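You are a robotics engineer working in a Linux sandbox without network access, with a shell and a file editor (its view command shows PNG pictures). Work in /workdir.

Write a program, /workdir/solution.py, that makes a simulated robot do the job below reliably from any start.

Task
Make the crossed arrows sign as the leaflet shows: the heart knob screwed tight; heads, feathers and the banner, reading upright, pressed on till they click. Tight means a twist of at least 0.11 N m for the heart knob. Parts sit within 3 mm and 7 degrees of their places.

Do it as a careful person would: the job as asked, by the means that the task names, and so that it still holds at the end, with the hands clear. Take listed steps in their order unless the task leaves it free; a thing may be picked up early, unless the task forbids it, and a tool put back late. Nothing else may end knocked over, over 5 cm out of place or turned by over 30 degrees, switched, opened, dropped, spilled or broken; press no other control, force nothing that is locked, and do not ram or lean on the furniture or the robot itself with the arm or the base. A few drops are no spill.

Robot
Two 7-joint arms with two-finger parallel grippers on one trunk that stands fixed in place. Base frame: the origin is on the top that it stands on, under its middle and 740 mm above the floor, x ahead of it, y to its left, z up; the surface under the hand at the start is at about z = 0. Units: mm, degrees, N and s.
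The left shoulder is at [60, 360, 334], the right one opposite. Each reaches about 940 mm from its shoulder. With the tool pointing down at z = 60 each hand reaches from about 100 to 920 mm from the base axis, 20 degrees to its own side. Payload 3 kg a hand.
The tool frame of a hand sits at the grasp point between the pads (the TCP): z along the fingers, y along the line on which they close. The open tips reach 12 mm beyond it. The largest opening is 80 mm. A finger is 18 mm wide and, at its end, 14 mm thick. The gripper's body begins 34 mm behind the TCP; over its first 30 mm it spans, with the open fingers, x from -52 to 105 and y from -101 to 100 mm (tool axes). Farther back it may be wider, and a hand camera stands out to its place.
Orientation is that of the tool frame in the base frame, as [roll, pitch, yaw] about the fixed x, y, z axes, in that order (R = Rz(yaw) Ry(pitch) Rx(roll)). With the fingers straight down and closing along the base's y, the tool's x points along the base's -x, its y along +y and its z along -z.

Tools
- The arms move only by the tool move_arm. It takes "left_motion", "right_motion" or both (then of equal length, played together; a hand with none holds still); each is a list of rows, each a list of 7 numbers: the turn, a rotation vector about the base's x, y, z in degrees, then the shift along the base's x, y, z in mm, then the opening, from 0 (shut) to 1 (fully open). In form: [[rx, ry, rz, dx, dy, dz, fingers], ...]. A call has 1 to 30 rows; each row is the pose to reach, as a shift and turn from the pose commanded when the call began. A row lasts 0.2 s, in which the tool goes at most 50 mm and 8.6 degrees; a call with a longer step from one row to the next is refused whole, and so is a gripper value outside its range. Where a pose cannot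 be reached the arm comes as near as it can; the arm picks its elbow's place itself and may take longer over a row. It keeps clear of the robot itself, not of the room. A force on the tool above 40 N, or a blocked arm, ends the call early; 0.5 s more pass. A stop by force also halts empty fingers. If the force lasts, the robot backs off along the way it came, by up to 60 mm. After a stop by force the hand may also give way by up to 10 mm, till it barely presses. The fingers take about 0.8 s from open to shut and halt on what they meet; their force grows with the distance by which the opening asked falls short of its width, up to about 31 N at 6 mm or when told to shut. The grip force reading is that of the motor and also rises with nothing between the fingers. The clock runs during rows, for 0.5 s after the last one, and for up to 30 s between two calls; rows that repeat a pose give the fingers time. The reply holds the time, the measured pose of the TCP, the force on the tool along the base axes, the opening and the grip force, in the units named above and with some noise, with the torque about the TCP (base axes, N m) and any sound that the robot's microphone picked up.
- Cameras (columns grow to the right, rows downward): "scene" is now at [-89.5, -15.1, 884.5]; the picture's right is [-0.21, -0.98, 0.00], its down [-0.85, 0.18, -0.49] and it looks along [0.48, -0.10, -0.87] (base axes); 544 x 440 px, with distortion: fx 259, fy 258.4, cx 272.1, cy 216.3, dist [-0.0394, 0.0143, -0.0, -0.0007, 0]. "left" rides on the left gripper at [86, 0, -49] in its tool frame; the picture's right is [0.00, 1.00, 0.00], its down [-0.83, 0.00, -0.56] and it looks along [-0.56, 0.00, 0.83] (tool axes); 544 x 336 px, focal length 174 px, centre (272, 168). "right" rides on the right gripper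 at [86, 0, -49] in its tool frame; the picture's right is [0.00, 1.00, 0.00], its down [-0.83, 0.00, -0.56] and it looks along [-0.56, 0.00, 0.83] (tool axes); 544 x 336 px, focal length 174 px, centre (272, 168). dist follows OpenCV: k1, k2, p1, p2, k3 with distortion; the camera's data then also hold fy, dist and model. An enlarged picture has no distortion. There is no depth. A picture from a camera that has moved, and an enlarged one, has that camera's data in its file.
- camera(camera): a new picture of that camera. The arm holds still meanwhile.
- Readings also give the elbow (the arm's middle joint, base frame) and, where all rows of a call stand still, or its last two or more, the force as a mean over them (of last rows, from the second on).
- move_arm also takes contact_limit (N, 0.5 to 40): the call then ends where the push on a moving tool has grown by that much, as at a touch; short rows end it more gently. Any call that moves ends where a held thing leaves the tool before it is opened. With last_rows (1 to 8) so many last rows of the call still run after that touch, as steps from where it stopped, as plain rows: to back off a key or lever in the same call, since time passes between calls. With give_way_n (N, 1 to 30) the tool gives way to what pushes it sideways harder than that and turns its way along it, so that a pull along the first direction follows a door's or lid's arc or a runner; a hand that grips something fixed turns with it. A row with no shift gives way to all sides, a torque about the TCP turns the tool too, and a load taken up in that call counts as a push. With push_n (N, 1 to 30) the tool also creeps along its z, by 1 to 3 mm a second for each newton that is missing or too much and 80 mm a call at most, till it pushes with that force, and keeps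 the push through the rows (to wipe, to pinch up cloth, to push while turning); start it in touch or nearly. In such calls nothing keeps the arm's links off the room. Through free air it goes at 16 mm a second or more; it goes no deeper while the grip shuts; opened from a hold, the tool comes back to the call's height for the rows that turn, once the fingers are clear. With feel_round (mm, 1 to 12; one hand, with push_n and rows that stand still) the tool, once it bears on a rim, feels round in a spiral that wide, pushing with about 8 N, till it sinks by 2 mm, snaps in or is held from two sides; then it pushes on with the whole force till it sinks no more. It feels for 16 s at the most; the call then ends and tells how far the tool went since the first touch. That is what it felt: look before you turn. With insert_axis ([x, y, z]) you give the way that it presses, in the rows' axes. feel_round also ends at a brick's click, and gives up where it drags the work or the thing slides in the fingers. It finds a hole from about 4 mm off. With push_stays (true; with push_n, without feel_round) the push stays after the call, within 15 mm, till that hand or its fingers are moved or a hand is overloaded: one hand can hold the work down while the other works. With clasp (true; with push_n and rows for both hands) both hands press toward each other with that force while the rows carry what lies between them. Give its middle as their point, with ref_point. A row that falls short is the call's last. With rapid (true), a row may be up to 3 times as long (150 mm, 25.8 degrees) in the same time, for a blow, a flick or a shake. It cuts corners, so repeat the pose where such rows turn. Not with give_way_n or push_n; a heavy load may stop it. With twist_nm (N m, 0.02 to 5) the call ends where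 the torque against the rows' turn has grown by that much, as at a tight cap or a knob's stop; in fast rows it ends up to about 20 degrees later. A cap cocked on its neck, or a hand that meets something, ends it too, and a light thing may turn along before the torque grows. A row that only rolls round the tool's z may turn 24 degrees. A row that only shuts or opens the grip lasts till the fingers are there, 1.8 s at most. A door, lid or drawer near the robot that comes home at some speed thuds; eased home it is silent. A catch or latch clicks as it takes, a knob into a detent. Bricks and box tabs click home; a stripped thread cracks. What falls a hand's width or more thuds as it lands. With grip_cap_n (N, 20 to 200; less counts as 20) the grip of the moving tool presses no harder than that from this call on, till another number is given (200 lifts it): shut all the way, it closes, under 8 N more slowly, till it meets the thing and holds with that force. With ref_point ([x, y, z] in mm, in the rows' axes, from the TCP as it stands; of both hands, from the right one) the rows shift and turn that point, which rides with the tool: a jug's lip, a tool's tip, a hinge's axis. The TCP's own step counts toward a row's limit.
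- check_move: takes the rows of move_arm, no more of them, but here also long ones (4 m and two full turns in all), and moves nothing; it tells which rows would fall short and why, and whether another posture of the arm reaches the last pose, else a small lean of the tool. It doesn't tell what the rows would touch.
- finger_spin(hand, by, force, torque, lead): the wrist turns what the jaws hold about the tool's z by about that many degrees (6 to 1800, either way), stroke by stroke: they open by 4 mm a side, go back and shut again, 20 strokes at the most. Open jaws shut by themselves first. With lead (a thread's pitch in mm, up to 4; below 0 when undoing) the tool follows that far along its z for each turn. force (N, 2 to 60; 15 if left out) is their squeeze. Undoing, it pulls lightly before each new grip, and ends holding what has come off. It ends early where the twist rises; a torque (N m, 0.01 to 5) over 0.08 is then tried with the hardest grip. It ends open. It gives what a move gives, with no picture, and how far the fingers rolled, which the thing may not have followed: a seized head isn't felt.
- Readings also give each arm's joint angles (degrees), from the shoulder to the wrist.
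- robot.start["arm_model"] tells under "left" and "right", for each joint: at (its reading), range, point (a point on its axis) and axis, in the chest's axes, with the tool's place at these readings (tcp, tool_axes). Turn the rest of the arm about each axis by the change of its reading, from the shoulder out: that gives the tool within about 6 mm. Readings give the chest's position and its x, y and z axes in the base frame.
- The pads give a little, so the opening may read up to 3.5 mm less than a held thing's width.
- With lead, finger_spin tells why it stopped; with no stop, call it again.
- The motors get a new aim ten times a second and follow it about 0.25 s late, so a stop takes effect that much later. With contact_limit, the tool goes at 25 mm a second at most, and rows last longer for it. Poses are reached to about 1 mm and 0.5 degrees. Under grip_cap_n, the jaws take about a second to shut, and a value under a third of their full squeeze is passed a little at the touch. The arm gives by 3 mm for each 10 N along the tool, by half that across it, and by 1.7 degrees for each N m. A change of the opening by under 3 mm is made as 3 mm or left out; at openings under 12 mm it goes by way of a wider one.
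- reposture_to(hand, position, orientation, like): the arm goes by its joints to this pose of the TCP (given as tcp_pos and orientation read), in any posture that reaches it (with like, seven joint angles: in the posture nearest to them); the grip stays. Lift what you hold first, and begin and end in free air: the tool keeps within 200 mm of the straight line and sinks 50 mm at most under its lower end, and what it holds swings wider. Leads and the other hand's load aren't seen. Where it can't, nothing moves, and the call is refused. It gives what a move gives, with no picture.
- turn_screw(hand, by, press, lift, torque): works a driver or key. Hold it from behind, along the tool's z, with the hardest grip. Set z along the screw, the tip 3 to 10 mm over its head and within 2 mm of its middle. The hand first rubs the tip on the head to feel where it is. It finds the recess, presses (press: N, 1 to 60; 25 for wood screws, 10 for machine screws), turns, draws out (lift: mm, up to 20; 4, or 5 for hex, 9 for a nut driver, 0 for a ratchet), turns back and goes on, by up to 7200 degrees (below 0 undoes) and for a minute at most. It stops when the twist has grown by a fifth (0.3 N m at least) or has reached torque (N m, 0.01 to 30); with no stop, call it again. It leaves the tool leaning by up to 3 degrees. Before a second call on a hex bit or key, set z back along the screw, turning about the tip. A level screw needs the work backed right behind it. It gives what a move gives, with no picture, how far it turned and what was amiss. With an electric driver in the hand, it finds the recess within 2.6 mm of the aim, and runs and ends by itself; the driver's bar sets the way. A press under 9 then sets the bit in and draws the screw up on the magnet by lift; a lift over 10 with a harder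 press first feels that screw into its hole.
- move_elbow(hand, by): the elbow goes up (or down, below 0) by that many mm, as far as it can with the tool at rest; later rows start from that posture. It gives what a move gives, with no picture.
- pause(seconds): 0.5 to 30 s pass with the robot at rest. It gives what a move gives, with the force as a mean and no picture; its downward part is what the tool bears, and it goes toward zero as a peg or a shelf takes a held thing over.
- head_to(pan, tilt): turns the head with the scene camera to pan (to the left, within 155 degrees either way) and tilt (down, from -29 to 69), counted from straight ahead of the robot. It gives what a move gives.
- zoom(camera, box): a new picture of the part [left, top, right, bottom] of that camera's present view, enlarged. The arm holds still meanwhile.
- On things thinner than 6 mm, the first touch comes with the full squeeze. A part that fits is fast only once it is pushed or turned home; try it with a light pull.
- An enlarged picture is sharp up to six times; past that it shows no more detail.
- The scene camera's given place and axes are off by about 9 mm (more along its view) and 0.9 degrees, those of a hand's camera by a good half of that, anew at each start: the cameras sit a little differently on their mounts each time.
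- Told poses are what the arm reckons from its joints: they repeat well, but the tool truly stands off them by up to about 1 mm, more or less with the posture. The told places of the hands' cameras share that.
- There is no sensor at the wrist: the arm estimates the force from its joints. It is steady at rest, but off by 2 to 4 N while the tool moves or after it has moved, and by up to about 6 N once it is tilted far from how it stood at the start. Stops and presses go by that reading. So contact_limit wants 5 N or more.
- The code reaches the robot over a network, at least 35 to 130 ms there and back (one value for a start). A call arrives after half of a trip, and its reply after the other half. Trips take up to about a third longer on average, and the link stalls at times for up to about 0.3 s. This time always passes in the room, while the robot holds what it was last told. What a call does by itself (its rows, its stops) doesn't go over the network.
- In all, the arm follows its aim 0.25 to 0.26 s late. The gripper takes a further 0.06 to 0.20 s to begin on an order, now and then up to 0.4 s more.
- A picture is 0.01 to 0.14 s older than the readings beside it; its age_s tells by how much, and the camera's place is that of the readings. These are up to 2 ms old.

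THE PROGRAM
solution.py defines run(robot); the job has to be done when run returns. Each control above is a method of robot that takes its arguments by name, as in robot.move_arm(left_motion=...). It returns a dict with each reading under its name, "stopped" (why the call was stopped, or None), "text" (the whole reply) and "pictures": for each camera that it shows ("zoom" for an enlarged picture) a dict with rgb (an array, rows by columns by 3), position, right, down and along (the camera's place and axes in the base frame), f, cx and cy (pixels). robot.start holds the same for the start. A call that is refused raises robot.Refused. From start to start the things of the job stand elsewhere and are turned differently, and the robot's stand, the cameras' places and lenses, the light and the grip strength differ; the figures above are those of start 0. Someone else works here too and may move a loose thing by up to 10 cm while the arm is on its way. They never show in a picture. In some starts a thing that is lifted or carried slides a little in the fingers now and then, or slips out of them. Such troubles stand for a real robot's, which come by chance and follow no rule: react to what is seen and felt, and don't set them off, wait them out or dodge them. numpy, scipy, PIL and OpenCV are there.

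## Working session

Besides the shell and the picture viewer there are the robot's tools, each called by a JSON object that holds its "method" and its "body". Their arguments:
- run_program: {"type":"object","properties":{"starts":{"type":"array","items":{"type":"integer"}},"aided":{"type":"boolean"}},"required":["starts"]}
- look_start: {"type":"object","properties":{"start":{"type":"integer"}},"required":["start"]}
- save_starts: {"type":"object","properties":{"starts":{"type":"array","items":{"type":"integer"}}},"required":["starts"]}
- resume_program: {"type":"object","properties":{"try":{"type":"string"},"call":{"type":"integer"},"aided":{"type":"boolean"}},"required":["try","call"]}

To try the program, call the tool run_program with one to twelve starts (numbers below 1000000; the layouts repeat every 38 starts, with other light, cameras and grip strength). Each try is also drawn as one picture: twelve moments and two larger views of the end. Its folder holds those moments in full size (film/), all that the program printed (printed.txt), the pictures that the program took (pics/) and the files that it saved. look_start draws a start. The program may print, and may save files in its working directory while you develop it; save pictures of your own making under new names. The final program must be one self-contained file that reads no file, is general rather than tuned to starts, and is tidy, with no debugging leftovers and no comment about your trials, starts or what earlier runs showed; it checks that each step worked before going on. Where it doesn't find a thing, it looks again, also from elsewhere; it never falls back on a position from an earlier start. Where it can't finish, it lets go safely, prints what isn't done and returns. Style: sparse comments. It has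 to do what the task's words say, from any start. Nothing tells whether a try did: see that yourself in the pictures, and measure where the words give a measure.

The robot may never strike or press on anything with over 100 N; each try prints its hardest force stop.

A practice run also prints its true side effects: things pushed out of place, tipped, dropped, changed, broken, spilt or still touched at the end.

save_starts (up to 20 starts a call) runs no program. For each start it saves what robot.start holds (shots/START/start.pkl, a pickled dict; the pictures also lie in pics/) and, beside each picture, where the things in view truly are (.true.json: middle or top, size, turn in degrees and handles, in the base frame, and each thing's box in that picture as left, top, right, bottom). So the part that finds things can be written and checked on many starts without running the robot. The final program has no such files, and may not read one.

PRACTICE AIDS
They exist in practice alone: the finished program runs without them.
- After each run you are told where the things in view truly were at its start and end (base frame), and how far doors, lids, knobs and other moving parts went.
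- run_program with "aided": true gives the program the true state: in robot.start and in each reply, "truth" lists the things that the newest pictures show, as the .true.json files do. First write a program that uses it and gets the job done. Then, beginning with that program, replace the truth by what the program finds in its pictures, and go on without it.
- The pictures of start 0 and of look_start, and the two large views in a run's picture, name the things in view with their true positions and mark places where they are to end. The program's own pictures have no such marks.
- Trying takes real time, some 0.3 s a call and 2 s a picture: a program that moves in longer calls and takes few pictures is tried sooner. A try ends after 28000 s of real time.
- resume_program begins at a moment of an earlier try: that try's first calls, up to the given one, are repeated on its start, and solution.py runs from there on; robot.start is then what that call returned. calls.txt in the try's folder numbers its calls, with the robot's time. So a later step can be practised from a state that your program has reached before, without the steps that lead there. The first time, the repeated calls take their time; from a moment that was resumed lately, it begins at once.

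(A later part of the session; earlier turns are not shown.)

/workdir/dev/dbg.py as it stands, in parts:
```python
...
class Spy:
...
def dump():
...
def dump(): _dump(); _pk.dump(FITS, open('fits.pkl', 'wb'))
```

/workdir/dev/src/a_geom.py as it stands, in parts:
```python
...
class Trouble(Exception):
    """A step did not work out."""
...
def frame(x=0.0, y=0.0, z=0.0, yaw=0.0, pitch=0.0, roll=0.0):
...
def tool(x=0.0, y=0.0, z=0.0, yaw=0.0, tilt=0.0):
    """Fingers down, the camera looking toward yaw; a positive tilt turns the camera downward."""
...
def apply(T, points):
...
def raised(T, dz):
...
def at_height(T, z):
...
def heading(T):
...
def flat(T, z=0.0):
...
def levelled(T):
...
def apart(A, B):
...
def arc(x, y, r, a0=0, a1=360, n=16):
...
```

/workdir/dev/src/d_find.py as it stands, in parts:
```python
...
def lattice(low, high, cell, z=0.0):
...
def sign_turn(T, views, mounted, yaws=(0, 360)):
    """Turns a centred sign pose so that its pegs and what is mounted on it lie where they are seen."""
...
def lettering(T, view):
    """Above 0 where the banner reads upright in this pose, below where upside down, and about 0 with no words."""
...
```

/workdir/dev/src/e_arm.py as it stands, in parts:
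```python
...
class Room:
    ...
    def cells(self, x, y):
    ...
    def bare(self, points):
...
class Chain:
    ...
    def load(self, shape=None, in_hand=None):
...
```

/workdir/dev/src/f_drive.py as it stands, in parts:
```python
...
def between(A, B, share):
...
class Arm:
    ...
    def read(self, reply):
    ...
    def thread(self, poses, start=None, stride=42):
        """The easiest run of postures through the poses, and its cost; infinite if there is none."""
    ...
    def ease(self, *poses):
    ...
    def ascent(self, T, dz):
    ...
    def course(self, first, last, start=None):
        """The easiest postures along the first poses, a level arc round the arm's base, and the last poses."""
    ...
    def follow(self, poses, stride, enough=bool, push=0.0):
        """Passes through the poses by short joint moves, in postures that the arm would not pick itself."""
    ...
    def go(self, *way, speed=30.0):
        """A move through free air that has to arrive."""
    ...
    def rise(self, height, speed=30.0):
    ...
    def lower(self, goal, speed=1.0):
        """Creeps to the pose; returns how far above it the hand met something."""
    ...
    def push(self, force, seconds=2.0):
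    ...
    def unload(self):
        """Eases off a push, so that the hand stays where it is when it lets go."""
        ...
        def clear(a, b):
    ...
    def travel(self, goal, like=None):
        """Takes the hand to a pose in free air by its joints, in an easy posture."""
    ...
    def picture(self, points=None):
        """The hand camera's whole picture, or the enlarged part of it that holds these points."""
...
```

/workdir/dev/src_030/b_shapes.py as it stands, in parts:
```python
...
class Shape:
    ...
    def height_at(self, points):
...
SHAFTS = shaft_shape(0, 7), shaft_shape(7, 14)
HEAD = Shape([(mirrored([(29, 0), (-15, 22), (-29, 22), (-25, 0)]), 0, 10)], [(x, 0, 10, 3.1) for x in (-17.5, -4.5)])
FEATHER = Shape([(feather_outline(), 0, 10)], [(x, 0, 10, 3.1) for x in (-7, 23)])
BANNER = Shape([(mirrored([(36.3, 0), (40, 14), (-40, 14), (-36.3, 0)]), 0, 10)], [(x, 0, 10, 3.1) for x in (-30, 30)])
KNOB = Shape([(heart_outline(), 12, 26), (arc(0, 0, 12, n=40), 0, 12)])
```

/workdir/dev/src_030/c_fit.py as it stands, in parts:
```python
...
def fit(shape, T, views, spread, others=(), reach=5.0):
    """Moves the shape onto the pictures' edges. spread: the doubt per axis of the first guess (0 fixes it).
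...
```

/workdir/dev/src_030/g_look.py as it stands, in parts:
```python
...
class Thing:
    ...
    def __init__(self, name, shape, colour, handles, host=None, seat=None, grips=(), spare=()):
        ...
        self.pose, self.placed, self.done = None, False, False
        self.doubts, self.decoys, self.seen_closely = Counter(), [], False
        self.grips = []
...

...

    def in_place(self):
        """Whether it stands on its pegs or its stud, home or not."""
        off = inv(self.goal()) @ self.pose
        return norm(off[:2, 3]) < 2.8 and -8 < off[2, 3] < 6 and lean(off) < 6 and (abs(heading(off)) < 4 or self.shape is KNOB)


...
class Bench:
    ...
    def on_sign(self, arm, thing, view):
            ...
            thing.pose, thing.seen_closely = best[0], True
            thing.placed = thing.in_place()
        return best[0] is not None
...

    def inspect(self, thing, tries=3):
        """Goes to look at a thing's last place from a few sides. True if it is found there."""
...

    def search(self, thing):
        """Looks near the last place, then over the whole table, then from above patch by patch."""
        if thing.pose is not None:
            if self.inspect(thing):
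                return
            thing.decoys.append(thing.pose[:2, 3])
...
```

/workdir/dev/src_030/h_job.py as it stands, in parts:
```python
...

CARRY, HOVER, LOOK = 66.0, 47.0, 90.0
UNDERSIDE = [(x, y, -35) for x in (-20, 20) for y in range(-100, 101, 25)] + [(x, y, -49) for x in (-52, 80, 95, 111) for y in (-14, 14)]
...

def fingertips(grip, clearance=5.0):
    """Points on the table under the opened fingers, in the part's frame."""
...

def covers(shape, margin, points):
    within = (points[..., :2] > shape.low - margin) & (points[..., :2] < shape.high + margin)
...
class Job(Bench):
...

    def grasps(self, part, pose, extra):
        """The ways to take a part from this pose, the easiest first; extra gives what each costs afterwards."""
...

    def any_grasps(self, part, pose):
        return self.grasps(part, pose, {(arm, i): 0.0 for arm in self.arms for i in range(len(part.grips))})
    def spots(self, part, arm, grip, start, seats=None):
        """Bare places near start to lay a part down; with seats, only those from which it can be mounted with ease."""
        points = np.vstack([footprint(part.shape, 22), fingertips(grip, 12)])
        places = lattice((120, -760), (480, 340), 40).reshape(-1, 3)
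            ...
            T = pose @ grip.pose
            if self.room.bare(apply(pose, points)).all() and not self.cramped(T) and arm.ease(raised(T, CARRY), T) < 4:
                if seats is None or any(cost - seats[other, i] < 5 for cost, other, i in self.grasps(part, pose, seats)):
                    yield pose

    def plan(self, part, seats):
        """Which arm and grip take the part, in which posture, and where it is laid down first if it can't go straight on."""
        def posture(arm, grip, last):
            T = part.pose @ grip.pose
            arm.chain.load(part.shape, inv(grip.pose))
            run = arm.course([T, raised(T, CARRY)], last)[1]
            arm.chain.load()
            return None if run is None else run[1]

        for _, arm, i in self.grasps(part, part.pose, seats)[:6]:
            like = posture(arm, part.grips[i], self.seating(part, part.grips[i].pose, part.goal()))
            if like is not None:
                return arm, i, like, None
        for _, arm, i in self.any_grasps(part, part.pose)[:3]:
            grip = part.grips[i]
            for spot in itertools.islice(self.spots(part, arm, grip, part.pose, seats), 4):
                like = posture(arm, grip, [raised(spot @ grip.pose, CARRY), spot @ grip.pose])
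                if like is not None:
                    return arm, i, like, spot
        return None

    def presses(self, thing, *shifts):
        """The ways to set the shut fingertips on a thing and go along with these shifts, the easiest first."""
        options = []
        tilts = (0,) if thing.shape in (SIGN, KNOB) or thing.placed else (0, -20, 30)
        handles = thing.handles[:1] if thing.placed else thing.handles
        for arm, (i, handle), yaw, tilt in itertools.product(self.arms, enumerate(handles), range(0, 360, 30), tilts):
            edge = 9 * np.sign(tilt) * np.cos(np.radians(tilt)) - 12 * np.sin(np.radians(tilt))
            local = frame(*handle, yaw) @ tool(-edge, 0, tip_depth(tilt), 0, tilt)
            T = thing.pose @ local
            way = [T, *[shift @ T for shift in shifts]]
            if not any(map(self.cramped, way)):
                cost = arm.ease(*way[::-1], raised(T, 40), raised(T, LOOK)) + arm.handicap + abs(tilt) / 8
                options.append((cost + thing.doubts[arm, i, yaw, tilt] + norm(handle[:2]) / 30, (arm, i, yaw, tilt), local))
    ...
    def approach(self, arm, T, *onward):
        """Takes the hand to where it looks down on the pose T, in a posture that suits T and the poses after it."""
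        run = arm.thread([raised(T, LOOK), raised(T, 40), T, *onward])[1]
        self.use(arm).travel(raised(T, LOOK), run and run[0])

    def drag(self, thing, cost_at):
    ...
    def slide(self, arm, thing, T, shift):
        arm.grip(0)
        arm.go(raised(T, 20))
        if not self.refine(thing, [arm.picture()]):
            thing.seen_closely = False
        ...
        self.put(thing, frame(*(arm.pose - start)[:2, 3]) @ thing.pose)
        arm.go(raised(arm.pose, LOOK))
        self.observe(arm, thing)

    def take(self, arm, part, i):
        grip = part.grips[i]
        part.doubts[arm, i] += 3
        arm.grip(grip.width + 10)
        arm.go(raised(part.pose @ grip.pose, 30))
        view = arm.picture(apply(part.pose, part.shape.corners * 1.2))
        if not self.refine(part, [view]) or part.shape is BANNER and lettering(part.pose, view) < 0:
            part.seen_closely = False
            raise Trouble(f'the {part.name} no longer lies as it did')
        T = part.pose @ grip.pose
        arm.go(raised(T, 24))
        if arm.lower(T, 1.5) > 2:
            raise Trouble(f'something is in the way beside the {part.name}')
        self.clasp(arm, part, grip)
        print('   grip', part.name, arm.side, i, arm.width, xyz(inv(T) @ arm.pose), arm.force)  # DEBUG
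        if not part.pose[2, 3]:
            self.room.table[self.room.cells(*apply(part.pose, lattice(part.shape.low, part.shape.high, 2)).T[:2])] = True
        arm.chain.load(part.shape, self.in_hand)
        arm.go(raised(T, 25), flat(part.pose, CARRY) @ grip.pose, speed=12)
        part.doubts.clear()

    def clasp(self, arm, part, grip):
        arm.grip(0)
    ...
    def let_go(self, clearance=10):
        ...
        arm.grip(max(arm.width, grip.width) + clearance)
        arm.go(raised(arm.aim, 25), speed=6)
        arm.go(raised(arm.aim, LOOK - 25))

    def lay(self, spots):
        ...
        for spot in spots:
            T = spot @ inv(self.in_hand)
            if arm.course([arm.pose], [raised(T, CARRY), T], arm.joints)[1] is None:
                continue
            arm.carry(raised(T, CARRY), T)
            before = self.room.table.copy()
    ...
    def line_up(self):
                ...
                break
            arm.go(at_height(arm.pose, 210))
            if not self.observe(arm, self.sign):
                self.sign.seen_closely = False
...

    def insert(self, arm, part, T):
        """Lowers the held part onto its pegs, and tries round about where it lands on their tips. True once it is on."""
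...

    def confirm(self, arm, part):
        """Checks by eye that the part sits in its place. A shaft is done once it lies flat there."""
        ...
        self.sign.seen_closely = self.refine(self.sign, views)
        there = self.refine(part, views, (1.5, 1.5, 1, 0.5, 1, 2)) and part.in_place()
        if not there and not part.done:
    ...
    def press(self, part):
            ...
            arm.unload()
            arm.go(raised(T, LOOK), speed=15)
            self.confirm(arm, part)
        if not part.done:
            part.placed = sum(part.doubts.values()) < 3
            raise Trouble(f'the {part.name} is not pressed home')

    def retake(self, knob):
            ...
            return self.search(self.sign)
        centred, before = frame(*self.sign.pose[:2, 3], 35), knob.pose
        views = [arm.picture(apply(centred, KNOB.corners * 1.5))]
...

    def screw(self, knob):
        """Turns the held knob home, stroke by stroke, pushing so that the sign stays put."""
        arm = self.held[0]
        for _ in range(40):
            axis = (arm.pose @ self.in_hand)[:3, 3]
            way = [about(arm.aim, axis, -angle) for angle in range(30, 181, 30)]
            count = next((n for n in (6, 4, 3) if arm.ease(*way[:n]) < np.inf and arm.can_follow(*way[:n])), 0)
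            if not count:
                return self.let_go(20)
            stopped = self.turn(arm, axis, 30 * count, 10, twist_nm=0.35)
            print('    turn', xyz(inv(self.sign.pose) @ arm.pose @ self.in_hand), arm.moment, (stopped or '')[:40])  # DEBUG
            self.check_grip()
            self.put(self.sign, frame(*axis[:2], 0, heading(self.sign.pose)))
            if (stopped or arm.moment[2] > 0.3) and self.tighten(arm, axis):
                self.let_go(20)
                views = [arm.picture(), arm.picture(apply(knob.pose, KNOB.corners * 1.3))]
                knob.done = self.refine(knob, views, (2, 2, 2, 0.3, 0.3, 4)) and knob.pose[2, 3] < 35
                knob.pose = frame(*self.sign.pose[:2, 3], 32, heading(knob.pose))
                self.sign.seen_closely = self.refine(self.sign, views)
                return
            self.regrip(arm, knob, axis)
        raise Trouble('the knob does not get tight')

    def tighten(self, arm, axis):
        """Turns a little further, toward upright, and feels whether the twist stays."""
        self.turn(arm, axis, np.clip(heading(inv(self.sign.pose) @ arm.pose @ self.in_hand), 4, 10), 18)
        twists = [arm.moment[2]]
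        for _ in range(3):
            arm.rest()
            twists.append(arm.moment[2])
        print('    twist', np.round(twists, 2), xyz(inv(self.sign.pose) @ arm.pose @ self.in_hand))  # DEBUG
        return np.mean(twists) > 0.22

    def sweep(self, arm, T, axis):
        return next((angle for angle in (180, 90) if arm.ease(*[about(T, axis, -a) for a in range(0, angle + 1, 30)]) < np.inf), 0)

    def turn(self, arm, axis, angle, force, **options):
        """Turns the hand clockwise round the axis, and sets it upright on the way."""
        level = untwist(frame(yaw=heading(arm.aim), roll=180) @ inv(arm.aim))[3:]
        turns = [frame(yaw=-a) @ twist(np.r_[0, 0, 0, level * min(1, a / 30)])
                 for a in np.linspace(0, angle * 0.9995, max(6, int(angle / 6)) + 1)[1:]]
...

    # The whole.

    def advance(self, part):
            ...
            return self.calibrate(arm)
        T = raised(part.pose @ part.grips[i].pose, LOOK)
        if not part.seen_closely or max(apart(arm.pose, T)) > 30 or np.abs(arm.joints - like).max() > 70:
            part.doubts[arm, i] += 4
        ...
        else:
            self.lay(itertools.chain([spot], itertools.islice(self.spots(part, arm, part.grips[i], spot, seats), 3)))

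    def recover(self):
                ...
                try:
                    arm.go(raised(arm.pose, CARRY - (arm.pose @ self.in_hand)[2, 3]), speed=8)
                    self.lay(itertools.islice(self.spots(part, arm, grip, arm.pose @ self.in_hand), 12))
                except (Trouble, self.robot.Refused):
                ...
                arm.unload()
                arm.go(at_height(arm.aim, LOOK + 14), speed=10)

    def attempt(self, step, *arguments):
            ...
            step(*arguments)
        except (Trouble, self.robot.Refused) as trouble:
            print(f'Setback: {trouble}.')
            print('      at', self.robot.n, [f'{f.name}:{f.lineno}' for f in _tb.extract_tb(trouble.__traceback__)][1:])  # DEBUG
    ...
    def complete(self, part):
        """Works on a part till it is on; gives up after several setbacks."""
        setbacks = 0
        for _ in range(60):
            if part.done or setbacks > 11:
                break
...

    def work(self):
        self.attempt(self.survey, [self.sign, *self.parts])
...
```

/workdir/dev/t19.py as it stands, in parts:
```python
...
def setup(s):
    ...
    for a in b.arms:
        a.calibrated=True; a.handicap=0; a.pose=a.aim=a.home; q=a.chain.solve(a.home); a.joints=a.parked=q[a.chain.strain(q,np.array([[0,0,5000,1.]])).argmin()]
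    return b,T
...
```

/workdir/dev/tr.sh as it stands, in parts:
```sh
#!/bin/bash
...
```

```bash
cd /workdir; cat > dev/ed.py <<'EOF'
A='dev/src/a_geom.py'; B='dev/src/b_shapes.py'; C='dev/src/c_fit.py'; D='dev/src/d_find.py'; E='dev/src/e_arm.py'; F='dev/src/f_drive.py'; G='dev/src/g_look.py'; H='dev/src/h_job.py'
def sub(path, old, new):
    s=open(path).read()
    assert s.count(old)==1, (s.count(old), path, old[:70])
    open(path,'w').write(s.replace(old,new))
def cut(path, first, upto, new):
    s=open(path).read()
    assert s.count(first)==1, (s.count(first), first)
    a=s.index(first); b=len(s) if upto is None else s.index(upto,a+1)
    open(path,'w').write(s[:a]+new+s[b:])
EOF
python3 - <<'EOF'
exec(open('dev/ed.py').read())
cut(H,'def fingertips(','def covers(','''def fingertips(grip, near, far):
    """Points under the fingers, between these distances from the part's sides, in the part's frame."""
    side = lattice((-9, grip.width / 2 + near), (9, grip.width / 2 + far), 3).reshape(-1, 3)
    return apply(flat(grip.pose), np.vstack([side, -side]))


''')
cut(H,'    def grasps(self','    def any_grasps','''    def fitted(self, part, pose, grip):
        """The grip, set higher where the part lies on other things so that the fingertips clear them; None if they can't."""
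        if not pose[2, 3]:
            return grip
        tips = apply(levelled(pose), fingertips(grip, 2, 20))
        floor = [apply(pose, (*grip.pose[:2, 3], 0))[2]]
        for shape, T in self.cover(part):
            tops = shape.height_at(apply(inv(T), tips))
            floor.extend(tops[tops > 0] + T[2, 3])
        lift = max(0, max(floor) + 2 + tip_depth(0) - grip.pose[2, 3] - floor[0])
        if grip.tilt or lift > (5 if part.shape.height < 12 else 9):
            return None
        return grip._replace(pose=raised(grip.pose, lift + floor[0] - pose[2, 3]), mounts=False)

    def grasps(self, part, pose, extra):
        """The ways to take a part from this pose, the easiest first; extra gives what each costs afterwards."""
        options = []
        for (arm, i), cost in extra.items():
            grip = self.fitted(part, pose, part.grips[i])
            if grip is None or cost == np.inf or self.cramped(T := levelled(pose) @ grip.pose):
                continue
            if pose is part.pose:
                cost += part.doubts[arm, i] + min(1.0, max(apart(arm.pose, arm.above(T, LOOK))) / 100)
                cost += 0 if pose[2, 3] else 6 * (1 - self.room.bare(apply(pose, fingertips(grip, 8, 20))).mean())
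            cost += arm.ease(T, *arm.ascent(T, LOOK)) + arm.handicap
            options.append((cost + abs(grip.tilt) / 15 + abs(grip.pose[0, 3]) / 40, arm, i))
        return sorted((option for option in options if option[0] < np.inf), key=lambda option: option[0])

''')
sub(H,'fingertips(grip, 12)])','fingertips(grip, 15, 27)])')
sub(H,'''arm.ease(raised(T, CARRY), T) < 4:
                if seats is None or any(cost - seats[other, i] < 5 for cost, other, i in self.grasps(part, pose, seats)):
''','''arm.ease(raised(T, CARRY), T) < 4:
                if seats is None or any(cost < min(seats.values()) + 5.5 for cost, *_ in self.grasps(part, pose, seats)):
''')
cut(H,'    def plan(self','    def presses','''    def plan(self, part, seats):
        """Which arm and grip take the part, in which posture, and where it is laid down first if it can't go straight on."""
        ways = [(np.inf, None)]

        def consider(cost, arm, i, spot):
            grip = self.fitted(part, part.pose, part.grips[i])
            T = levelled(part.pose) @ grip.pose
            first = [T, *arm.ascent(T, CARRY - part.pose[2, 3])]
            last = self.seating(part, grip.pose, part.goal()) if spot is None else [raised(spot @ grip.pose, CARRY), spot @ grip.pose]
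            arm.chain.load(part.shape, inv(grip.pose))
            level = arm.course(first, last)[1]
            run = level or arm.thread(first)[1]
            arm.chain.load()
            if run:
                ways.append((cost + 6 * (not level), (arm, i, run[len(first) - 1], spot)))
            ways.sort(key=lambda way: way[0])

        for cost, arm, i in [] if part.pose[2, 3] else self.grasps(part, part.pose, seats)[:6]:
            if cost < ways[0][0]:
                consider(cost, arm, i, None)
        detour = min(seats.values()) + 6 + 3 * part.relays
        for cost, arm, i in self.any_grasps(part, part.pose)[:3] if detour < ways[0][0] else []:
            if cost + detour < ways[0][0]:
                for spot in itertools.islice(self.spots(part, arm, part.grips[i], part.pose, seats), 4):
                    consider(cost + detour, arm, i, spot)
                    if ways[0][0] <= cost + detour:
                        break
        return ways[0][1]

''')
sub(H,'arm.ease(*way[::-1], raised(T, 40), raised(T, LOOK))','arm.ease(*way[::-1], *arm.ascent(T, LOOK))')
sub(H,'''        run = arm.thread([raised(T, LOOK), raised(T, 40), T, *onward])[1]
        self.use(arm).travel(raised(T, LOOK), run and run[0])
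''','''        run = arm.thread([*arm.ascent(T, LOOK)[::-1], T, *onward])[1]
        self.use(arm).travel(arm.above(T, LOOK), run and run[0])
''')
sub(H,'''        arm.grip(0)
        arm.go(raised(T, 20))
        if not self.refine(thing''','''        arm.grip(0)
        arm.go(arm.above(T, 52), raised(T, 16))
        if not self.refine(thing''')
sub(H,'''        arm.go(raised(arm.pose, LOOK))
        self.observe(arm, thing)
''','''        arm.go(raised(arm.aim, 15))
        arm.rise(LOOK + 20)
        self.observe(arm, thing)
''')
cut(H,'    def take(self','    def clasp','''    def take(self, arm, part, i):
        grip = self.fitted(part, part.pose, part.grips[i])
        part.doubts[arm, i] += 3
        arm.grip(grip.width + 10)
        arm.go(*arm.ascent(levelled(part.pose) @ grip.pose, LOOK)[1::-1])
        view = arm.picture(apply(part.pose, part.shape.corners * 1.2))
        if not self.refine(part, [view]) or part.shape is BANNER and lettering(part.pose, view) < 0:
            part.seen_closely = False
            raise Trouble(f'the {part.name} no longer lies as it did')
        T = levelled(part.pose) @ grip.pose
        arm.go(raised(T, 24))
        if arm.lower(T, 1.5) > 2:
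            raise Trouble(f'something is in the way beside the {part.name}')
        self.clasp(arm, part, grip)
        print('   grip', part.name, arm.side, i, arm.width, xyz(inv(T) @ arm.pose), arm.force, arm.joints.round())  # DEBUG
        if not part.pose[2, 3]:
            self.room.table[self.room.cells(*apply(part.pose, lattice(part.shape.low, part.shape.high, 2)).T[:2])] = True
        arm.chain.load(part.shape, self.in_hand)
        arm.go(*arm.ascent(T, CARRY - part.pose[2, 3]), speed=12)
        part.doubts.clear()

''')
sub(H,'''        arm.go(raised(arm.aim, 25), speed=6)
        arm.go(raised(arm.aim, LOOK - 25))
''','''        arm.go(raised(arm.aim, 22), speed=6)
        arm.rise(arm.pose[2, 3] + LOOK - 22)
''')
sub(H,'''            T = spot @ inv(self.in_hand)
            if arm.course([arm.pose], [raised(T, CARRY), T], arm.joints)[1] is None:
                continue
''','''            T = spot @ inv(self.in_hand)
            if arm.ease(raised(T, CARRY), T) == np.inf:
                continue
''')
sub(H,'''            arm.go(at_height(arm.pose, 210))
''','''            arm.rise(210)
''')
cut(H,'    def insert(self','    def confirm','''    def insert(self, arm, part, T, radius):
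        """Lowers the held part onto its pegs, and tries round about where it lands on their tips. True once it is on."""
        limit, above = 6 if part.shape in (HEAD, FEATHER, BANNER) else 2.5, raised(T, HOVER - self.height(part))
        for x, y in [(0, 0), *arc(0, 0, radius, n=int(4.5 * radius) * (part.shape not in SHAFTS))]:
            arm.go(frame(x, y) @ above, speed=4)
            short = arm.lower(frame(x, y, -0.5) @ T)
            print('    short', round(short, 2), arm.force, xyz(inv(T) @ arm.pose), arm.joints[3])  # DEBUG
            if short < limit:
                return True
            arm.unload()
            arm.go(at_height(arm.aim, above[2, 3]), speed=4)
        return False

    def attach(self):
        arm, part, _ = self.held
        clicks = arm.clicks
        for radius in (1.2, 2.1, 1.2):
            T = self.line_up()
            if self.insert(arm, part, T, radius):
                break
            arm.go(raised(T, CARRY - self.height(part)), speed=8)
        else:
            raise Trouble(f'the {part.name} does not go on')
        part.pose, part.placed = arm.pose @ self.in_hand, True
        if part.shape is KNOB:
            return self.screw(part)
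        arm.push(8 if part.shape in SHAFTS else 30)
        print('    push', arm.force, xyz(inv(T) @ arm.pose))  # DEBUG
        part.done = arm.clicks > clicks and part.shape not in SHAFTS
        self.let_go()
        part.pose = part.goal()
        self.confirm(arm, part)

''')
sub(H,'''            part.placed = sum(part.doubts.values()) < 3
''','''            part.placed = part.shape not in SHAFTS or sum(part.doubts.values()) < 3
''')
sub(H,'''            arm.go(raised(T, LOOK), speed=15)
            self.confirm''','''            arm.go(raised(T, 15), speed=15)
            arm.rise(T[2, 3] + LOOK)
            self.confirm''')
sub(H,"frame(*self.sign.pose[:2, 3], 35), knob.pose","frame(*self.sign.pose[:2, 3], ON_STUD), knob.pose")
sub(H,"CARRY, HOVER, LOOK = 66.0, 47.0, 90.0","CARRY, HOVER, LOOK, ON_STUD = 66.0, 47.0, 90.0, 34.5")
cut(H,'    def screw(self','    # The whole.','''    def screw(self, knob):
        """Turns the held knob, stroke by stroke, till it is so tight that the sign comes along; then a little more."""
        arm = self.held[0]
        for _ in range(50):
            poses = self.stroke(arm, arm.aim, (arm.pose @ self.in_hand)[:2, 3], arm.joints)
            if not poses:
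                self.regrip(arm, knob)
            elif self.turn(arm, knob, poses, 10) > 5:
                break
        else:
            raise Trouble('the knob does not get tight')
        if not self.stroke(arm, arm.aim, knob.pose[:2, 3], arm.joints):
            self.regrip(arm, knob)
        to_upright = heading(inv(self.sign.pose) @ knob.pose)
        self.turn(arm, knob, [about(arm.aim, knob.pose[:2, 3], -np.clip(to_upright, 5, 15))], 18)
        torque = arm.moment[2]
        self.let_go(20)
        torque -= arm.moment[2]
        views = [arm.picture(), arm.picture(apply(knob.pose, KNOB.corners * 1.3))]
        knob.pose = at_height(knob.pose, ON_STUD)
        knob.done = self.refine(knob, views, (2, 2, 4, 0.3, 0.3, 4)) and knob.pose[2, 3] < 34.5 and torque > 0.2
        print('    tight', to_upright, torque, xyz(inv(self.sign.pose) @ knob.pose))  # DEBUG
        knob.pose = frame(*self.sign.pose[:2, 3], 32, heading(knob.pose))
        self.sign.seen_closely = self.refine(self.sign, views)
        if not knob.done:
            raise Trouble('the knob is not tight yet')

    def stroke(self, arm, T, axis, start):
        """The upright poses, an eighth of a turn apart, through which the hand can turn clockwise from T."""
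        T = tool(*T[:3, 3], heading(T) + 180)
        poses = [about(T, axis, -angle) for angle in range(0, 271, 45)]
        return next((poses[1:n] for n in range(7, 1, -1) if arm.thread(poses[:n], start, 8)[0] < np.inf), [])

    def turn(self, arm, knob, poses, push):
        """Turns through the poses, bearing down, till the twist rises. Returns how far the sign has come along."""
        twists = []

        def tight():
            twists.append(arm.moment[2])
            return twists[-1] > np.median(twists[:-1] or twists) + 0.22 or arm.pose[2, 3] < 52

        try:
            arm.follow([arm.aim, *poses], 8, tight, push)
        except Trouble:
            pass
        self.check_grip()
        held, view = arm.pose @ self.in_hand, arm.picture()
        before = frame(*held[:2, 3], 0, heading(self.sign.pose))
        shafts = [(part.shape, part.colour, part.seat) for part in self.parts if part.shape in SHAFTS]
        self.put(self.sign, sign_turn(before, [view], shafts, (-100, 12)))
        knob.pose = frame(*held[:2, 3], ON_STUD, heading(held))
        if not self.refine(self.sign, [view], reach=6.0) or arm.pose[2, 3] < 52:
            self.sign.seen_closely = False
            raise Trouble('the sign is not under the knob as it should be')
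        knob.pose = frame(*held[:2, 3], ON_STUD, heading(held))
        print('    turn', len(poses), np.round(np.array(twists) * 100), xyz(inv(self.sign.pose) @ held)[[0, 1, 2, 5]], 'along %.1f' % heading(inv(self.sign.pose) @ before), arm.force, arm.joints.round())  # DEBUG
        return heading(inv(self.sign.pose) @ before)

    def regrip(self, arm, knob):
        """Lets go of the knob, turns the hand back and grips it again."""
        arm.unload()
        held, self.held = arm.pose @ self.in_hand, None
        knob.pose = frame(*held[:2, 3], ON_STUD, heading(held))
        arm.chain.load()
        arm.grip(78)
        options = []
        for grip in (grip for grip in knob.grips if grip.mounts):
            T = knob.pose @ grip.pose
            back = (heading(T) - heading(arm.pose) + 45) % 360 - 45
            shares = np.linspace(0, 1, int(abs(back) / 70) + 2)[1:]
            way = [between(arm.pose, about(T, T[:2, 3], -back), share) for share in shares]
            way = [about(W, W[:2, 3], back * share) for W, share in zip(way, shares)]
            cost, run = arm.thread(way, arm.joints, 13)
            if run:
                options.append((len(self.stroke(arm, T, held[:2, 3], run[-1])), -cost, grip, way))
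        length, _, grip, way = max(options, key=lambda option: option[:2], default=(0, 0, None, None))
        if not length:
            raise Trouble('the knob cannot be turned from here')
        if arm.follow(way, 13):
            raise Trouble('the hand met something beside the knob')
        seen, score = fit(KNOB, knob.pose, [arm.picture(apply(knob.pose, KNOB.corners * 1.4))], (2, 2, 3, 0.1, 0.1, 5), reach=4)
        print('      knob', xyz(inv(knob.pose) @ seen), round(score, 2))  # DEBUG
        if score < 0.6:
            raise Trouble('the knob is not where it was left')
        if norm((seen - knob.pose)[:2, 3]) > 2.5 or abs(heading(inv(knob.pose) @ seen)) > 4:
            arm.go(frame(*seen[:2, 3], ON_STUD, heading(seen)) @ grip.pose, speed=8)
        self.clasp(arm, knob, grip)

''')
sub(H,'''        T = raised(part.pose @ part.grips[i].pose, LOOK)
        if not part.seen_closely or max(apart(arm.pose, T)) > 30 or np.abs(arm.joints - like).max() > 70:''',
'''        T = arm.above(levelled(part.pose) @ part.grips[i].pose, LOOK)
        if not part.seen_closely or max(apart(arm.pose, T)) > 30 or np.abs(arm.joints - like).max() > 70:''')
sub(H,'''        else:
            self.lay(itertools.chain''','''        else:
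            part.relays += 1
            self.lay(itertools.chain''')
sub(H,'''                    arm.go(raised(arm.pose, CARRY - (arm.pose @ self.in_hand)[2, 3]), speed=8)
''','''                    arm.rise(CARRY + grip.pose[2, 3], 8)
''')
sub(H,'''                arm.go(at_height(arm.aim, LOOK + 14), speed=10)
''','''                arm.rise(LOOK + 14, 10)
''')
cut(H,'    def work(self',None,'''    def review(self):
        """Looks the sign over from up to three sides; what is not seen in its place counts as not done."""
        unseen = [part for part in self.parts if part.done and part.shape not in SHAFTS]
        for arm in self.tour(self.sign):
            if self.observe(arm, self.sign):
                unseen = [part for part in unseen if not self.sits(arm, part)]
            if not unseen:
                break
        for part in unseen:
            part.done = False

    def sits(self, arm, part):
        view = arm.picture(apply(part.pose, part.shape.corners * 1.3))
        T, score = fit(part.shape, part.pose, [view], (1.5, 1.5, 1, 0.5, 1, 2), self.cover(part), 4)
        print('   review', part.name, xyz(inv(part.goal()) @ T), round(score, 2))  # DEBUG
        return score > 0.55 and part.in_place(T)

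    def work(self):
        self.attempt(self.survey, [self.sign, *self.parts])
        for _ in range(2):
            if not all(self.complete(part) or part.placed for part in self.parts):
                break
            if self.attempt(self.review) and all(part.done for part in self.parts):
                break

    def withdraw(self):
        self.attempt(self.recover)
        for arm in sorted(self.arms, key=lambda arm: np.allclose(arm.joints, arm.parked, atol=1)):
            self.attempt(arm.park)


def run(robot):
    job = Job(robot)
    job.work()
    job.withdraw()
    undone = [part.name for part in job.parts if not part.done]
    print(f'Not done: {", ".join(undone)}.' if undone else 'The sign is finished.')
''')
sub(H,'''        setbacks = 0
''','''        setbacks = 0
        part.done or print('==', part.name, 'call', self.robot.n)  # DEBUG
''')
sub(H,'''        except (Trouble, self.robot.Refused) as trouble:
            print(f'Setback''','''        except (Trouble, self.robot.Refused, ValueError, IndexError) as trouble:
            print(f'Setback''')
# ---- looking
sub(G,'self.doubts, self.decoys, self.seen_closely = Counter(), [], False','self.doubts, self.decoys, self.relays, self.seen_closely = Counter(), [], 0, False')
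sub(G,'''    def in_place(self):
        """Whether it stands on its pegs or its stud, home or not."""
        off = inv(self.goal()) @ self.pose''','''    def in_place(self, pose):
        """Whether it would stand on its pegs or its stud in this pose, home or not."""
        off = inv(self.goal()) @ pose''')
sub(G,'thing.placed = thing.in_place()','thing.placed = thing.in_place(thing.pose)')
sub(H,'and part.in_place()','and part.in_place(part.pose)')
cut(G,'    def inspect(self','    def search','''    def tour(self, thing, count=3):
        """Takes a hand camera to a few sides of a thing's last place, and yields the arm at each."""
        used = []
        for arm, T in self.vantages(thing.pose[:2, 3], 190):
            if len(used) < count and all(apart(T, other)[1] > 80 for other in used):
                used.append(T)
                try:
                    if not arm.calibrated and thing is not self.sign:
                        self.calibrate(arm)
                    self.use(arm).travel(T)
                except Trouble:
                    continue
                yield arm

''')
sub(G,'            if self.inspect(thing):\n','            if any(self.observe(arm, thing, 200) for arm in self.tour(thing)):\n')
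EOF
cat > dev/x8.py <<'EOF'


import sys as _sys, io as _io
_run = run
def run(robot):
    robot=Spy(robot); out=_sys.stdout; buf=_io.StringIO(); _sys.stdout=buf; t0=_tm.process_time()
    try: _run(robot)
    except Exception: _tb.print_exc(limit=-4,file=buf)
    _sys.stdout=out; t=buf.getvalue(); open('trace.txt','w').write(t); print(t.splitlines()[-1][:100],'setbacks',t.count('Setback'),'calls',robot.n,'cpu %.0f'%(_tm.process_time()-t0))
    dump()
EOF
dev/mk.sh dev/x8.py; head -20 dev/t5.py; cat dev/vis.py | head -30; cd dev; sed -i 's/np.array(\[\[0,0,5000,1.\]\])/np.array([[0,0,5000,1.]]*8)/' t19.py; (python3 t19.py 0 3 7 14 22 27 28 > /tmp/a.txt 2>&1 &  python3 t19.py 6 11 18 35 16 19 > /tmp/b.txt 2>&1; wait); cat /tmp/a.txt /tmp/b.txt
```

```text
from vis import *
import time
names=['round sign','white arrow shaft','brown arrow shaft','heart knob','white arrow head','brown arrow head','white arrow feather','brown arrow feather','word banner']
def layout(s):
    T={}
    for c in ['scene','left','right']:
        for t in json.load(open(f'/workdir/shots/{s}/pics/000_{c}.true.json'))['things']: T[t['name']]=t
    return T
def trueroom(T):
    r=Room(); r.wall=740. if max(t['centre'][0] for t in T.values())>700 or 'light switch rocker' not in T else 690.; r.foot[:]=2000
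    for n,t in T.items():
        if 'leaflet' in n and 'size' in t:
            m=np.abs(r.YS-t['centre'][1])<t['size'][0]/2+5; r.foot[m]=t['centre'][0]-t['size'][1]/2
    return r
if __name__=='__main__':
  for s in range(38):
    st=pickle.load(open(f'/workdir/shots/{s}/start.pkl','rb')); T=layout(s); room=trueroom(T)
    C={h:Chain(h,st,room) for h in('left','right')}; far=np.array([[0,0,5000,1.]])
    def best(h,P):
        q=C[h].solve(P)
import sys,pickle,glob,json,os
os.chdir("/workdir")
sys.path.insert(0,'/workdir/dev')
exec(''.join(open(f).read() for f in sorted(glob.glob('/workdir/dev/src/[a-z]_*.py'))))
np.set_printoptions(precision=2,suppress=True,linewidth=170)
WHITE_SHAFT,BROWN_SHAFT=SHAFTS
SH={'round sign':SIGN,'white arrow shaft':WHITE_SHAFT,'brown arrow shaft':BROWN_SHAFT,'white arrow head':HEAD,'brown arrow head':HEAD,'white arrow feather':FEATHER,'brown arrow feather':FEATHER,'heart knob':KNOB,'word banner':BANNER}
def toolpose(r,h):
    o=r[h+'_orientation']; return frame(*r[h+'_tcp_pos'],o[2],o[1],o[0])
def draw(view,things,up=2,gamma=.7):
    im=cv2.resize((255*(view.rgb.clip(0,255)/255)**gamma).astype(np.uint8),None,fx=up,fy=up,interpolation=cv2.INTER_CUBIC)
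    for sh,T in things:
        P=apply(T,sh.edges(apply(inv(T),view.eye))[0]); u=view.project(P); ok=view.shows(u)&~view.hidden(P,things)
        for x,y in (u[ok]+.5)*up-.5: cv2.circle(im,(int(x*16),int(y*16)),14,(0,255,255),-1,cv2.LINE_AA,4)
    return im
def save(fn,ims,cols=2):
    H=max(i.shape[0] for i in ims);W=max(i.shape[1] for i in ims)
    ims=[cv2.copyMakeBorder(i if i.ndim==3 else np.dstack([i]*3),0,H-i.shape[0],0,W-i.shape[1],cv2.BORDER_CONSTANT) for i in ims]
    while len(ims)%cols: ims.append(np.zeros_like(ims[0]))
    cv2.imwrite(fn,np.vstack([np.hstack(ims[r:r+cols]) for r in range(0,len(ims),cols)])[:,:,::-1])
def rectify(view,T,z,x0,x1,y0,y1,s,gamma=.7,step=5):
    x,y=np.meshgrid(x0+(np.arange(int((x1-x0)*s))+.5)/s,y1-(np.arange(int((y1-y0)*s))+.5)/s)
    u=view.project(apply(T,np.stack([x,y,0*x+z],-1))).astype(np.float32)
    im=(255*(cv2.remap(view.rgb,u,None,cv2.INTER_CUBIC).clip(0,255)/255)**gamma).astype(np.uint8); o=im.copy()
    for a in np.arange(-200,201,step):
        X=int((a-x0)*s); Y=int((y1-a)*s); c=(0,255,255) if a%(2*step)==0 else (0,120,255)
        cv2.line(o,(X,0),(X,im.shape[0]),c,1); cv2.line(o,(0,Y),(im.shape[1],Y),c,1)
    im=cv2.addWeighted(im,.75,o,.25,0)
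    for a in np.arange(-200,201,2*step):
        cv2.putText(im,str(a),(int((a-x0)*s)+1,10),0,.4,(255,255,0),1); cv2.putText(im,str(a),(0,int((y1-a)*s)-1),0,.4,(255,255,0),1)
0 sign [332 -38 -87] r l r lrelay-20 r l r l 4s
3 sign [ 381 -510  -85] r r r DRAG(142,-459) lrelay-20 r r r 4s
7 sign [ 325 -470  -89] r r r r r r rrelay0 r!4 7s
14 sign [391  -8 -92] l l lrelay-20 r r r l lrelay-10 7s
22 sign [385  15  89] r l lrelay-20 l r r l SHIFT 6s
27 sign [ 361 -124  -96] r l r r lrelay0 l r r 8s
28 sign [ 330 -417   -8] r r ? r r r r r 7s
6 sign [374 -13 -84] r l r l r r l l 4s
11 sign [ 339 -441  -87] DRAG(438,-181) r ? r r lrelay0 r rrelay0!4 6s
18 sign [263 -32  78] DRAG(496,30) l r lrelay-20 l r lrelay-10 l 7s
35 sign [ 320 -247  -88] l r r DRAG(160,-456) l lrelay-10 r ? 8s
16 sign [ 349 -422   10] r r r r r lrelay0 r r 11s
19 sign [ 344 -394 -104] l r r rrelay0 r l r SHIFT 4s
```

```bash
cd /workdir; dev/tr.sh 030_start44 "== heart" 30; python3 dev/pk.py 030_start44; grep -i knob runs/030_start44/printed.txt | head
```

```text
== heart knob call 148
saw heart knob [356.3 -416.3 0. 0. 0. 49. ] 0.98 1.0
fit heart knob [-0.2 0.1 -0.5 -0. -0. 0. ] 0.98
grip heart knob right 5 42.7 [0.2 0.6 0.3 -0. 0.1 -0.1] [0. 0.9 -0.6]
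STOP 168 reposture_to stopped (right hand): the held thing left the tool; the commanded pose is now the measured one
Setback: the right arm was stopped (stopped (right hand): the held thing left the tool; the commanded pose is now the measured one).
at 168 [adv:1718, attach:1530, line_up:1478, carry:898, swing_level:920, swing:863]
saw heart knob [382.3 -48.7 0. 0. 0. 97.7] 0.68 0.61
fit sign [0.9 -1.3 0. -0. 0. -0.1] 0.77
on sign heart knob [-4.4 -7.1 42.5 10. 7.2 40.1] 0.26
on sign heart knob [1.1 5.1 36.7 -1.4 23.6 18.3] 0.2
on sign heart knob [-3.8 -8.6 35.6 2.5 -9. 32.6] 0.39
on sign heart knob [-9.4 -2.9 40.5 20. 11.1 21.6] 0.35
on sign heart knob [-12.5 9.8 28.7 -13.9 7.6 28.6] 0.17
on sign heart knob [39. -4.4 27.2 14.5 -2.2 -168.5] 0.57
on sign heart knob [48.5 -6.2 34.7 10.9 10.4 -176.5] 0.65
on sign heart knob [35.9 -1.5 24.9 -5.6 -17. 165.7] 0.68
on sign heart knob [40. -4.2 27.3 16.9 2.4 -164.7] 0.58
on sign heart knob [44.9 -1.9 32.1 -11.2 -0.6 170.7] 0.76
on sign heart knob [48.5 -5.7 36.1 -3.1 -0.2 175.3] 0.66
on sign heart knob [48.5 -6. 35.1 -3.8 10.2 168.6] 0.66
on sign heart knob [37.2 -3.2 28.1 -3.1 -22.8 169. ] 0.58
on sign heart knob [43.6 -8.1 29.1 6.4 -5.6 170.7] 0.53
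on sign heart knob [47.4 -3.4 34.2 -9. 1.1 170.4] 0.66
saw heart knob [380.2 -49. 0. 0. 0. 63.1] 0.8 0.41
fit sign [-1.3 0.2 -0.4 0. -0.1 0.1] 0.83
on sign heart knob [-8.9 9.2 34.1 9.5 12. 21.8] 0.47
on sign heart knob [-12.5 16.9 28.4 13.6 21.5 22.6] 0.47
on sign heart knob [-6.8 2.8 35.2 -5.7 -9.8 54.9] 0.32
on sign heart knob [-11.8 13.3 33.1 21.5 12.6 23.8] 0.43
[4, 5, 6, 7, 8, 9, 10, 11, 12, 14, 15, 16, 18, 19, 20, 22, 23, 24, 25, 29, 30, 31, 33, 34, 35, 37, 38, 39, 40, 42, 43, 47, 60, 61, 62, 65, 66, 83, 84, 89, 90, 94, 103, 104, 105, 108, 109, 124, 125, 126, 129, 130, 147, 148, 152, 153, 157, 175, 176, 177, 178, 179, 181, 182, 183, 184, 185, 187, 188, 189, 190, 192, 193, 194, 195, 199, 209, 210, 211, 212, 216, 228, 229, 230, 231, 235, 245, 246, 247, 248, 252, 262, 263, 267, 277, 278, 279, 280, 282, 283, 285, 286, 287, 288, 290, 291, 293, 294, 295, 296, 298, 299, 301, 302, 303, 304, 306, 307, 309, 310, 311, 312, 314, 315, 317, 318, 320, 321, 323, 324, 326, 327, 329, 330, 332, 333, 335, 336, 337, 338, 340, 341, 343, 344, 345, 346, 348, 349, 351, 352, 353, 354, 356, 357, 359, 360, 361, 362, 364, 365, 367, 368, 370, 371, 373, 374, 375, 376, 378, 379, 381, 382, 383, 384, 386, 387, 389, 390, 391, 392, 394, 395, 397, 398, 399, 400, 402, 403, 405, 406, 407, 408, 410, 411, 413, 414, 415, 416, 418, 419, 421, 422, 424, 425, 427, 428, 429, 430, 432, 433, 435, 436, 437, 438, 440, 441, 443, 444, 445, 446]
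left ['heart knob', 'white head', 'brown head', 'white feather', 'brown feather', 'banner'] setbacks 6 calls 447 cpu 109
```

{"method": "run_program", "body": {"starts": [45,66,52,79]}}

```text
start 45: the program ran to its end; ended at 916 s after 855 calls; force stops 0; side effects: none; picture: runs/031_start45/film.png
truly, at the start (base frame, mm): round sign middle [325.0, -470.0, 21.0], turned -90.0 degrees; white arrow shaft middle [320.0, -297.0, 12.0], turned 0.0 degrees; brown arrow shaft middle [338.0, -642.0, 12.0], turned 10.0 degrees; white arrow head middle [188.0, -674.0, 5.0], turned 4.0 degrees; white arrow feather middle [392.0, -199.0, 5.0], turned -37.0 degrees; brown arrow head middle [228.0, -224.0, 5.0], turned 171.0 degrees; brown arrow feather middle [357.0, -842.0, 5.0], turned 15.0 degrees; heart knob middle [433.0, -752.0, 13.0], turned -164.0 degrees; word banner middle [88.0, -758.0, 5.0], turned -153.0 degrees; red short wedge block middle [372.0, -17.0, 9.0], turned -3.0 degrees; pink long wedge block middle [378.0, 56.0, 9.0], turned 4.0 degrees; leaflet middle [565.0, -448.0, 133.0], turned -88.0 degrees; white square block middle [378.0, 127.0, 9.0], turned -176.0 degrees; pink slim slant block middle [233.0, -19.0, 9.0], turned 4.0 degrees
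truly, at the end (base frame, mm): round sign middle [335.0, -452.0, 21.0], turned -166.0 degrees; white arrow shaft middle [335.0, -452.0, 29.0], turned -121.0 degrees; brown arrow shaft middle [335.0, -452.0, 29.0], turned -31.0 degrees; white arrow head middle [286.0, -534.0, 37.0], turned -121.0 degrees; white arrow feather middle [378.0, -379.0, 37.0], turned -120.0 degrees; brown arrow head middle [417.0, -501.0, 37.0], turned -31.0 degrees; brown arrow feather middle [262.0, -409.0, 37.0], turned -31.0 degrees; heart knob middle [335.0, -450.0, 45.0], turned -176.0 degrees; word banner middle [88.0, -758.0, 5.0], turned -153.0 degrees; pink long wedge block middle [378.0, 481.0, 9.0], turned 177.0 degrees; leaflet middle [582.0, 305.0, 133.0], turned -90.0 degrees; pink slim slant block middle [378.0, 556.0, 9.0], turned 177.0 degrees; quilt frame middle [308.0, 305.0, 18.0], turned -90.0 degrees; teal wide slant block middle [378.0, 629.0, 9.0], turned 2.0 degrees; red short wedge block middle [226.0, 554.0, 9.0], turned -178.0 degrees; light switch rocker middle [684.0, -900.0, 453.0], turned to 7.0 degrees (shut -7.0, open 7.0)
truly, parts that move: light switch rocker turns from -7 (shut) to 7 (open) degrees: 7 at the start, 7 to 7 on the way, 7 at the end
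Not done: banner. setbacks 4 calls 855 cpu 162

start 66: the program ran to its end; ended at 859 s after 716 calls; force stops 0; side effects: none; picture: runs/031_start66/film.png
truly, at the start (base frame, mm): round sign middle [330.0, -417.0, 21.0], turned -8.0 degrees; white arrow shaft middle [248.0, -234.0, 12.0], turned 3.0 degrees; brown arrow shaft middle [390.0, -609.0, 12.0], turned 2.0 degrees; white arrow head middle [381.0, -809.0, 5.0], turned -21.0 degrees; white arrow feather middle [412.0, -187.0, 5.0], turned -13.0 degrees; brown arrow head middle [254.0, -69.0, 5.0], turned -124.0 degrees; word banner middle [401.0, -687.0, 5.0], turned -25.0 degrees; red short wedge block middle [422.0, 33.0, 9.0], turned -3.0 degrees; leaflet middle [614.0, -414.0, 133.0], turned -90.0 degrees; pink long wedge block middle [428.0, 106.0, 9.0], turned 4.0 degrees; white square block middle [428.0, 177.0, 9.0], turned -176.0 degrees; pink slim slant block middle [283.0, 31.0, 9.0], turned 4.0 degrees; leaflet middle [632.0, 355.0, 133.0], turned -90.0 degrees; red square block middle [283.0, 104.0, 9.0], turned -178.0 degrees
truly, at the end (base frame, mm): round sign middle [360.0, -411.0, 21.0], turned -91.0 degrees; white arrow shaft middle [361.0, -411.0, 29.0], turned -46.0 degrees; brown arrow shaft middle [360.0, -411.0, 29.0], turned 44.0 degrees; white arrow head middle [427.0, -480.0, 37.0], turned -46.0 degrees; white arrow feather middle [412.0, -187.0, 5.0], turned -13.0 degrees; brown arrow head middle [429.0, -345.0, 37.0], turned 44.0 degrees; brown arrow feather middle [199.0, -641.0, 5.0], turned 28.0 degrees; heart knob middle [359.0, -410.0, 45.0], turned -117.0 degrees; word banner middle [401.0, -687.0, 5.0], turned -25.0 degrees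; quilt frame middle [358.0, 355.0, 18.0], turned -90.0 degrees; pink long wedge block middle [428.0, 531.0, 9.0], turned 177.0 degrees; leaflet middle [632.0, 355.0, 133.0], turned -90.0 degrees; pink slim slant block middle [428.0, 606.0, 9.0], turned 177.0 degrees; red short wedge block middle [276.0, 604.0, 9.0], turned -178.0 degrees
truly, parts that move: light switch rocker turns from -7 (shut) to 7 (open) degrees: 7 at the start, 7 to 7 on the way, 7 at the end
Not done: white feather, brown feather, banner. setbacks 4 calls 716 cpu 155

start 52: the program ran to its end; ended at 807 s after 677 calls; force stops 1, the hardest at 69 N; side effects: none; picture: runs/031_start52/film.png
truly, at the start (base frame, mm): round sign middle [391.0, -8.0, 21.0], turned -93.0 degrees; white arrow shaft middle [534.0, 311.0, 12.0], turned -161.0 degrees; brown arrow shaft middle [119.0, -129.0, 12.0], turned 35.0 degrees; white arrow head middle [535.0, -296.0, 5.0], turned 11.0 degrees; white arrow feather middle [172.0, 178.0, 5.0], turned -93.0 degrees; brown arrow head middle [246.0, 191.0, 5.0], turned 105.0 degrees; brown arrow feather middle [418.0, -201.0, 5.0], turned -117.0 degrees; heart knob middle [275.0, -392.0, 13.0], turned 65.0 degrees; word banner middle [232.0, -257.0, 5.0], turned 33.0 degrees; leaflet middle [632.0, -15.0, 133.0], turned -90.0 degrees
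truly, at the end (base frame, mm): round sign middle [392.0, -8.0, 21.0], turned -107.0 degrees; white arrow shaft middle [392.0, -8.0, 29.0], turned -62.0 degrees; brown arrow shaft middle [392.0, -8.0, 29.0], turned 28.0 degrees; white arrow head middle [437.0, -93.0, 37.0], turned -62.0 degrees; white arrow feather middle [352.0, 67.0, 37.0], turned -62.0 degrees; brown arrow head middle [476.0, 36.0, 37.0], turned 28.0 degrees; brown arrow feather middle [317.0, -48.0, 37.0], turned 28.0 degrees; heart knob middle [391.0, -8.0, 45.0], turned -103.0 degrees; word banner middle [304.0, 19.0, 23.0], turned -107.0 degrees; red short wedge block middle [421.0, 433.0, 9.0], turned -3.0 degrees; pink long wedge block middle [428.0, 506.0, 9.0], turned 4.0 degrees; pink slim slant block middle [283.0, 431.0, 9.0], turned 4.0 degrees; red square block middle [283.0, 504.0, 9.0], turned -178.0 degrees; white square block middle [428.0, 577.0, 9.0], turned -176.0 degrees; teal wide slant block middle [283.0, 577.0, 9.0], turned -176.0 degrees
truly, parts that move: light switch rocker turns from -7 (shut) to 7 (open) degrees: 7 at the start, 7 to 7 on the way, 7 at the end
The sign is finished. setbacks 1 calls 677 cpu 88

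start 79: the program ran to its end; ended at 435 s after 334 calls; force stops 0; side effects: none; picture: runs/031_start79/film.png
truly, at the start (base frame, mm): round sign middle [381.0, -510.0, 21.0], turned -85.0 degrees; white arrow shaft middle [358.0, -322.0, 12.0], turned -15.0 degrees; brown arrow shaft middle [88.0, -645.0, 12.0], turned -111.0 degrees; white arrow head middle [142.0, -459.0, 5.0], turned 42.0 degrees; white arrow feather middle [310.0, -202.0, 5.0], turned 146.0 degrees; brown arrow head middle [154.0, -264.0, 5.0], turned -112.0 degrees; brown arrow feather middle [189.0, -806.0, 5.0], turned -54.0 degrees; heart knob middle [378.0, -777.0, 13.0], turned 139.0 degrees; word banner middle [250.0, -712.0, 5.0], turned -179.0 degrees; red short wedge block middle [422.0, -67.0, 9.0], turned -3.0 degrees; pink long wedge block middle [428.0, 6.0, 9.0], turned 4.0 degrees; white square block middle [428.0, 77.0, 9.0], turned -176.0 degrees; leaflet middle [632.0, 255.0, 133.0], turned -90.0 degrees; pink slim slant block middle [283.0, -69.0, 9.0], turned 4.0 degrees; red square block middle [283.0, 4.0, 9.0], turned -178.0 degrees
truly, at the end (base frame, mm): round sign middle [379.0, -511.0, 21.0], turned 56.0 degrees; white arrow shaft middle [380.0, -511.0, 29.0], turned 101.0 degrees; brown arrow shaft middle [380.0, -511.0, 29.0], turned -170.0 degrees; white arrow head middle [142.0, -459.0, 5.0], turned 42.0 degrees; white arrow feather middle [310.0, -202.0, 5.0], turned 146.0 degrees; brown arrow head middle [154.0, -264.0, 5.0], turned -112.0 degrees; brown arrow feather middle [189.0, -806.0, 5.0], turned -54.0 degrees; heart knob middle [381.0, -512.0, 45.0], turned 47.0 degrees; word banner middle [250.0, -712.0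, 5.0], turned -179.0 degrees; pink long wedge block middle [428.0, 431.0, 9.0], turned 177.0 degrees; pink slim slant block middle [428.0, 506.0, 9.0], turned 177.0 degrees; red short wedge block middle [276.0, 504.0, 9.0], turned -178.0 degrees; teal wide slant block middle [428.0, 579.0, 9.0], turned 2.0 degrees; quilt frame middle [358.0, 255.0, 18.0], turned -90.0 degrees; leaflet middle [632.0, 255.0, 133.0], turned -90.0 degrees
truly, parts that move: light switch rocker turns from -7 (shut) to 7 (open) degrees: 7 at the start, 7 to 7 on the way, 7 at the end
Not done: white head, brown head, white feather, brown feather, banner. setbacks 12 calls 334 cpu 256
```

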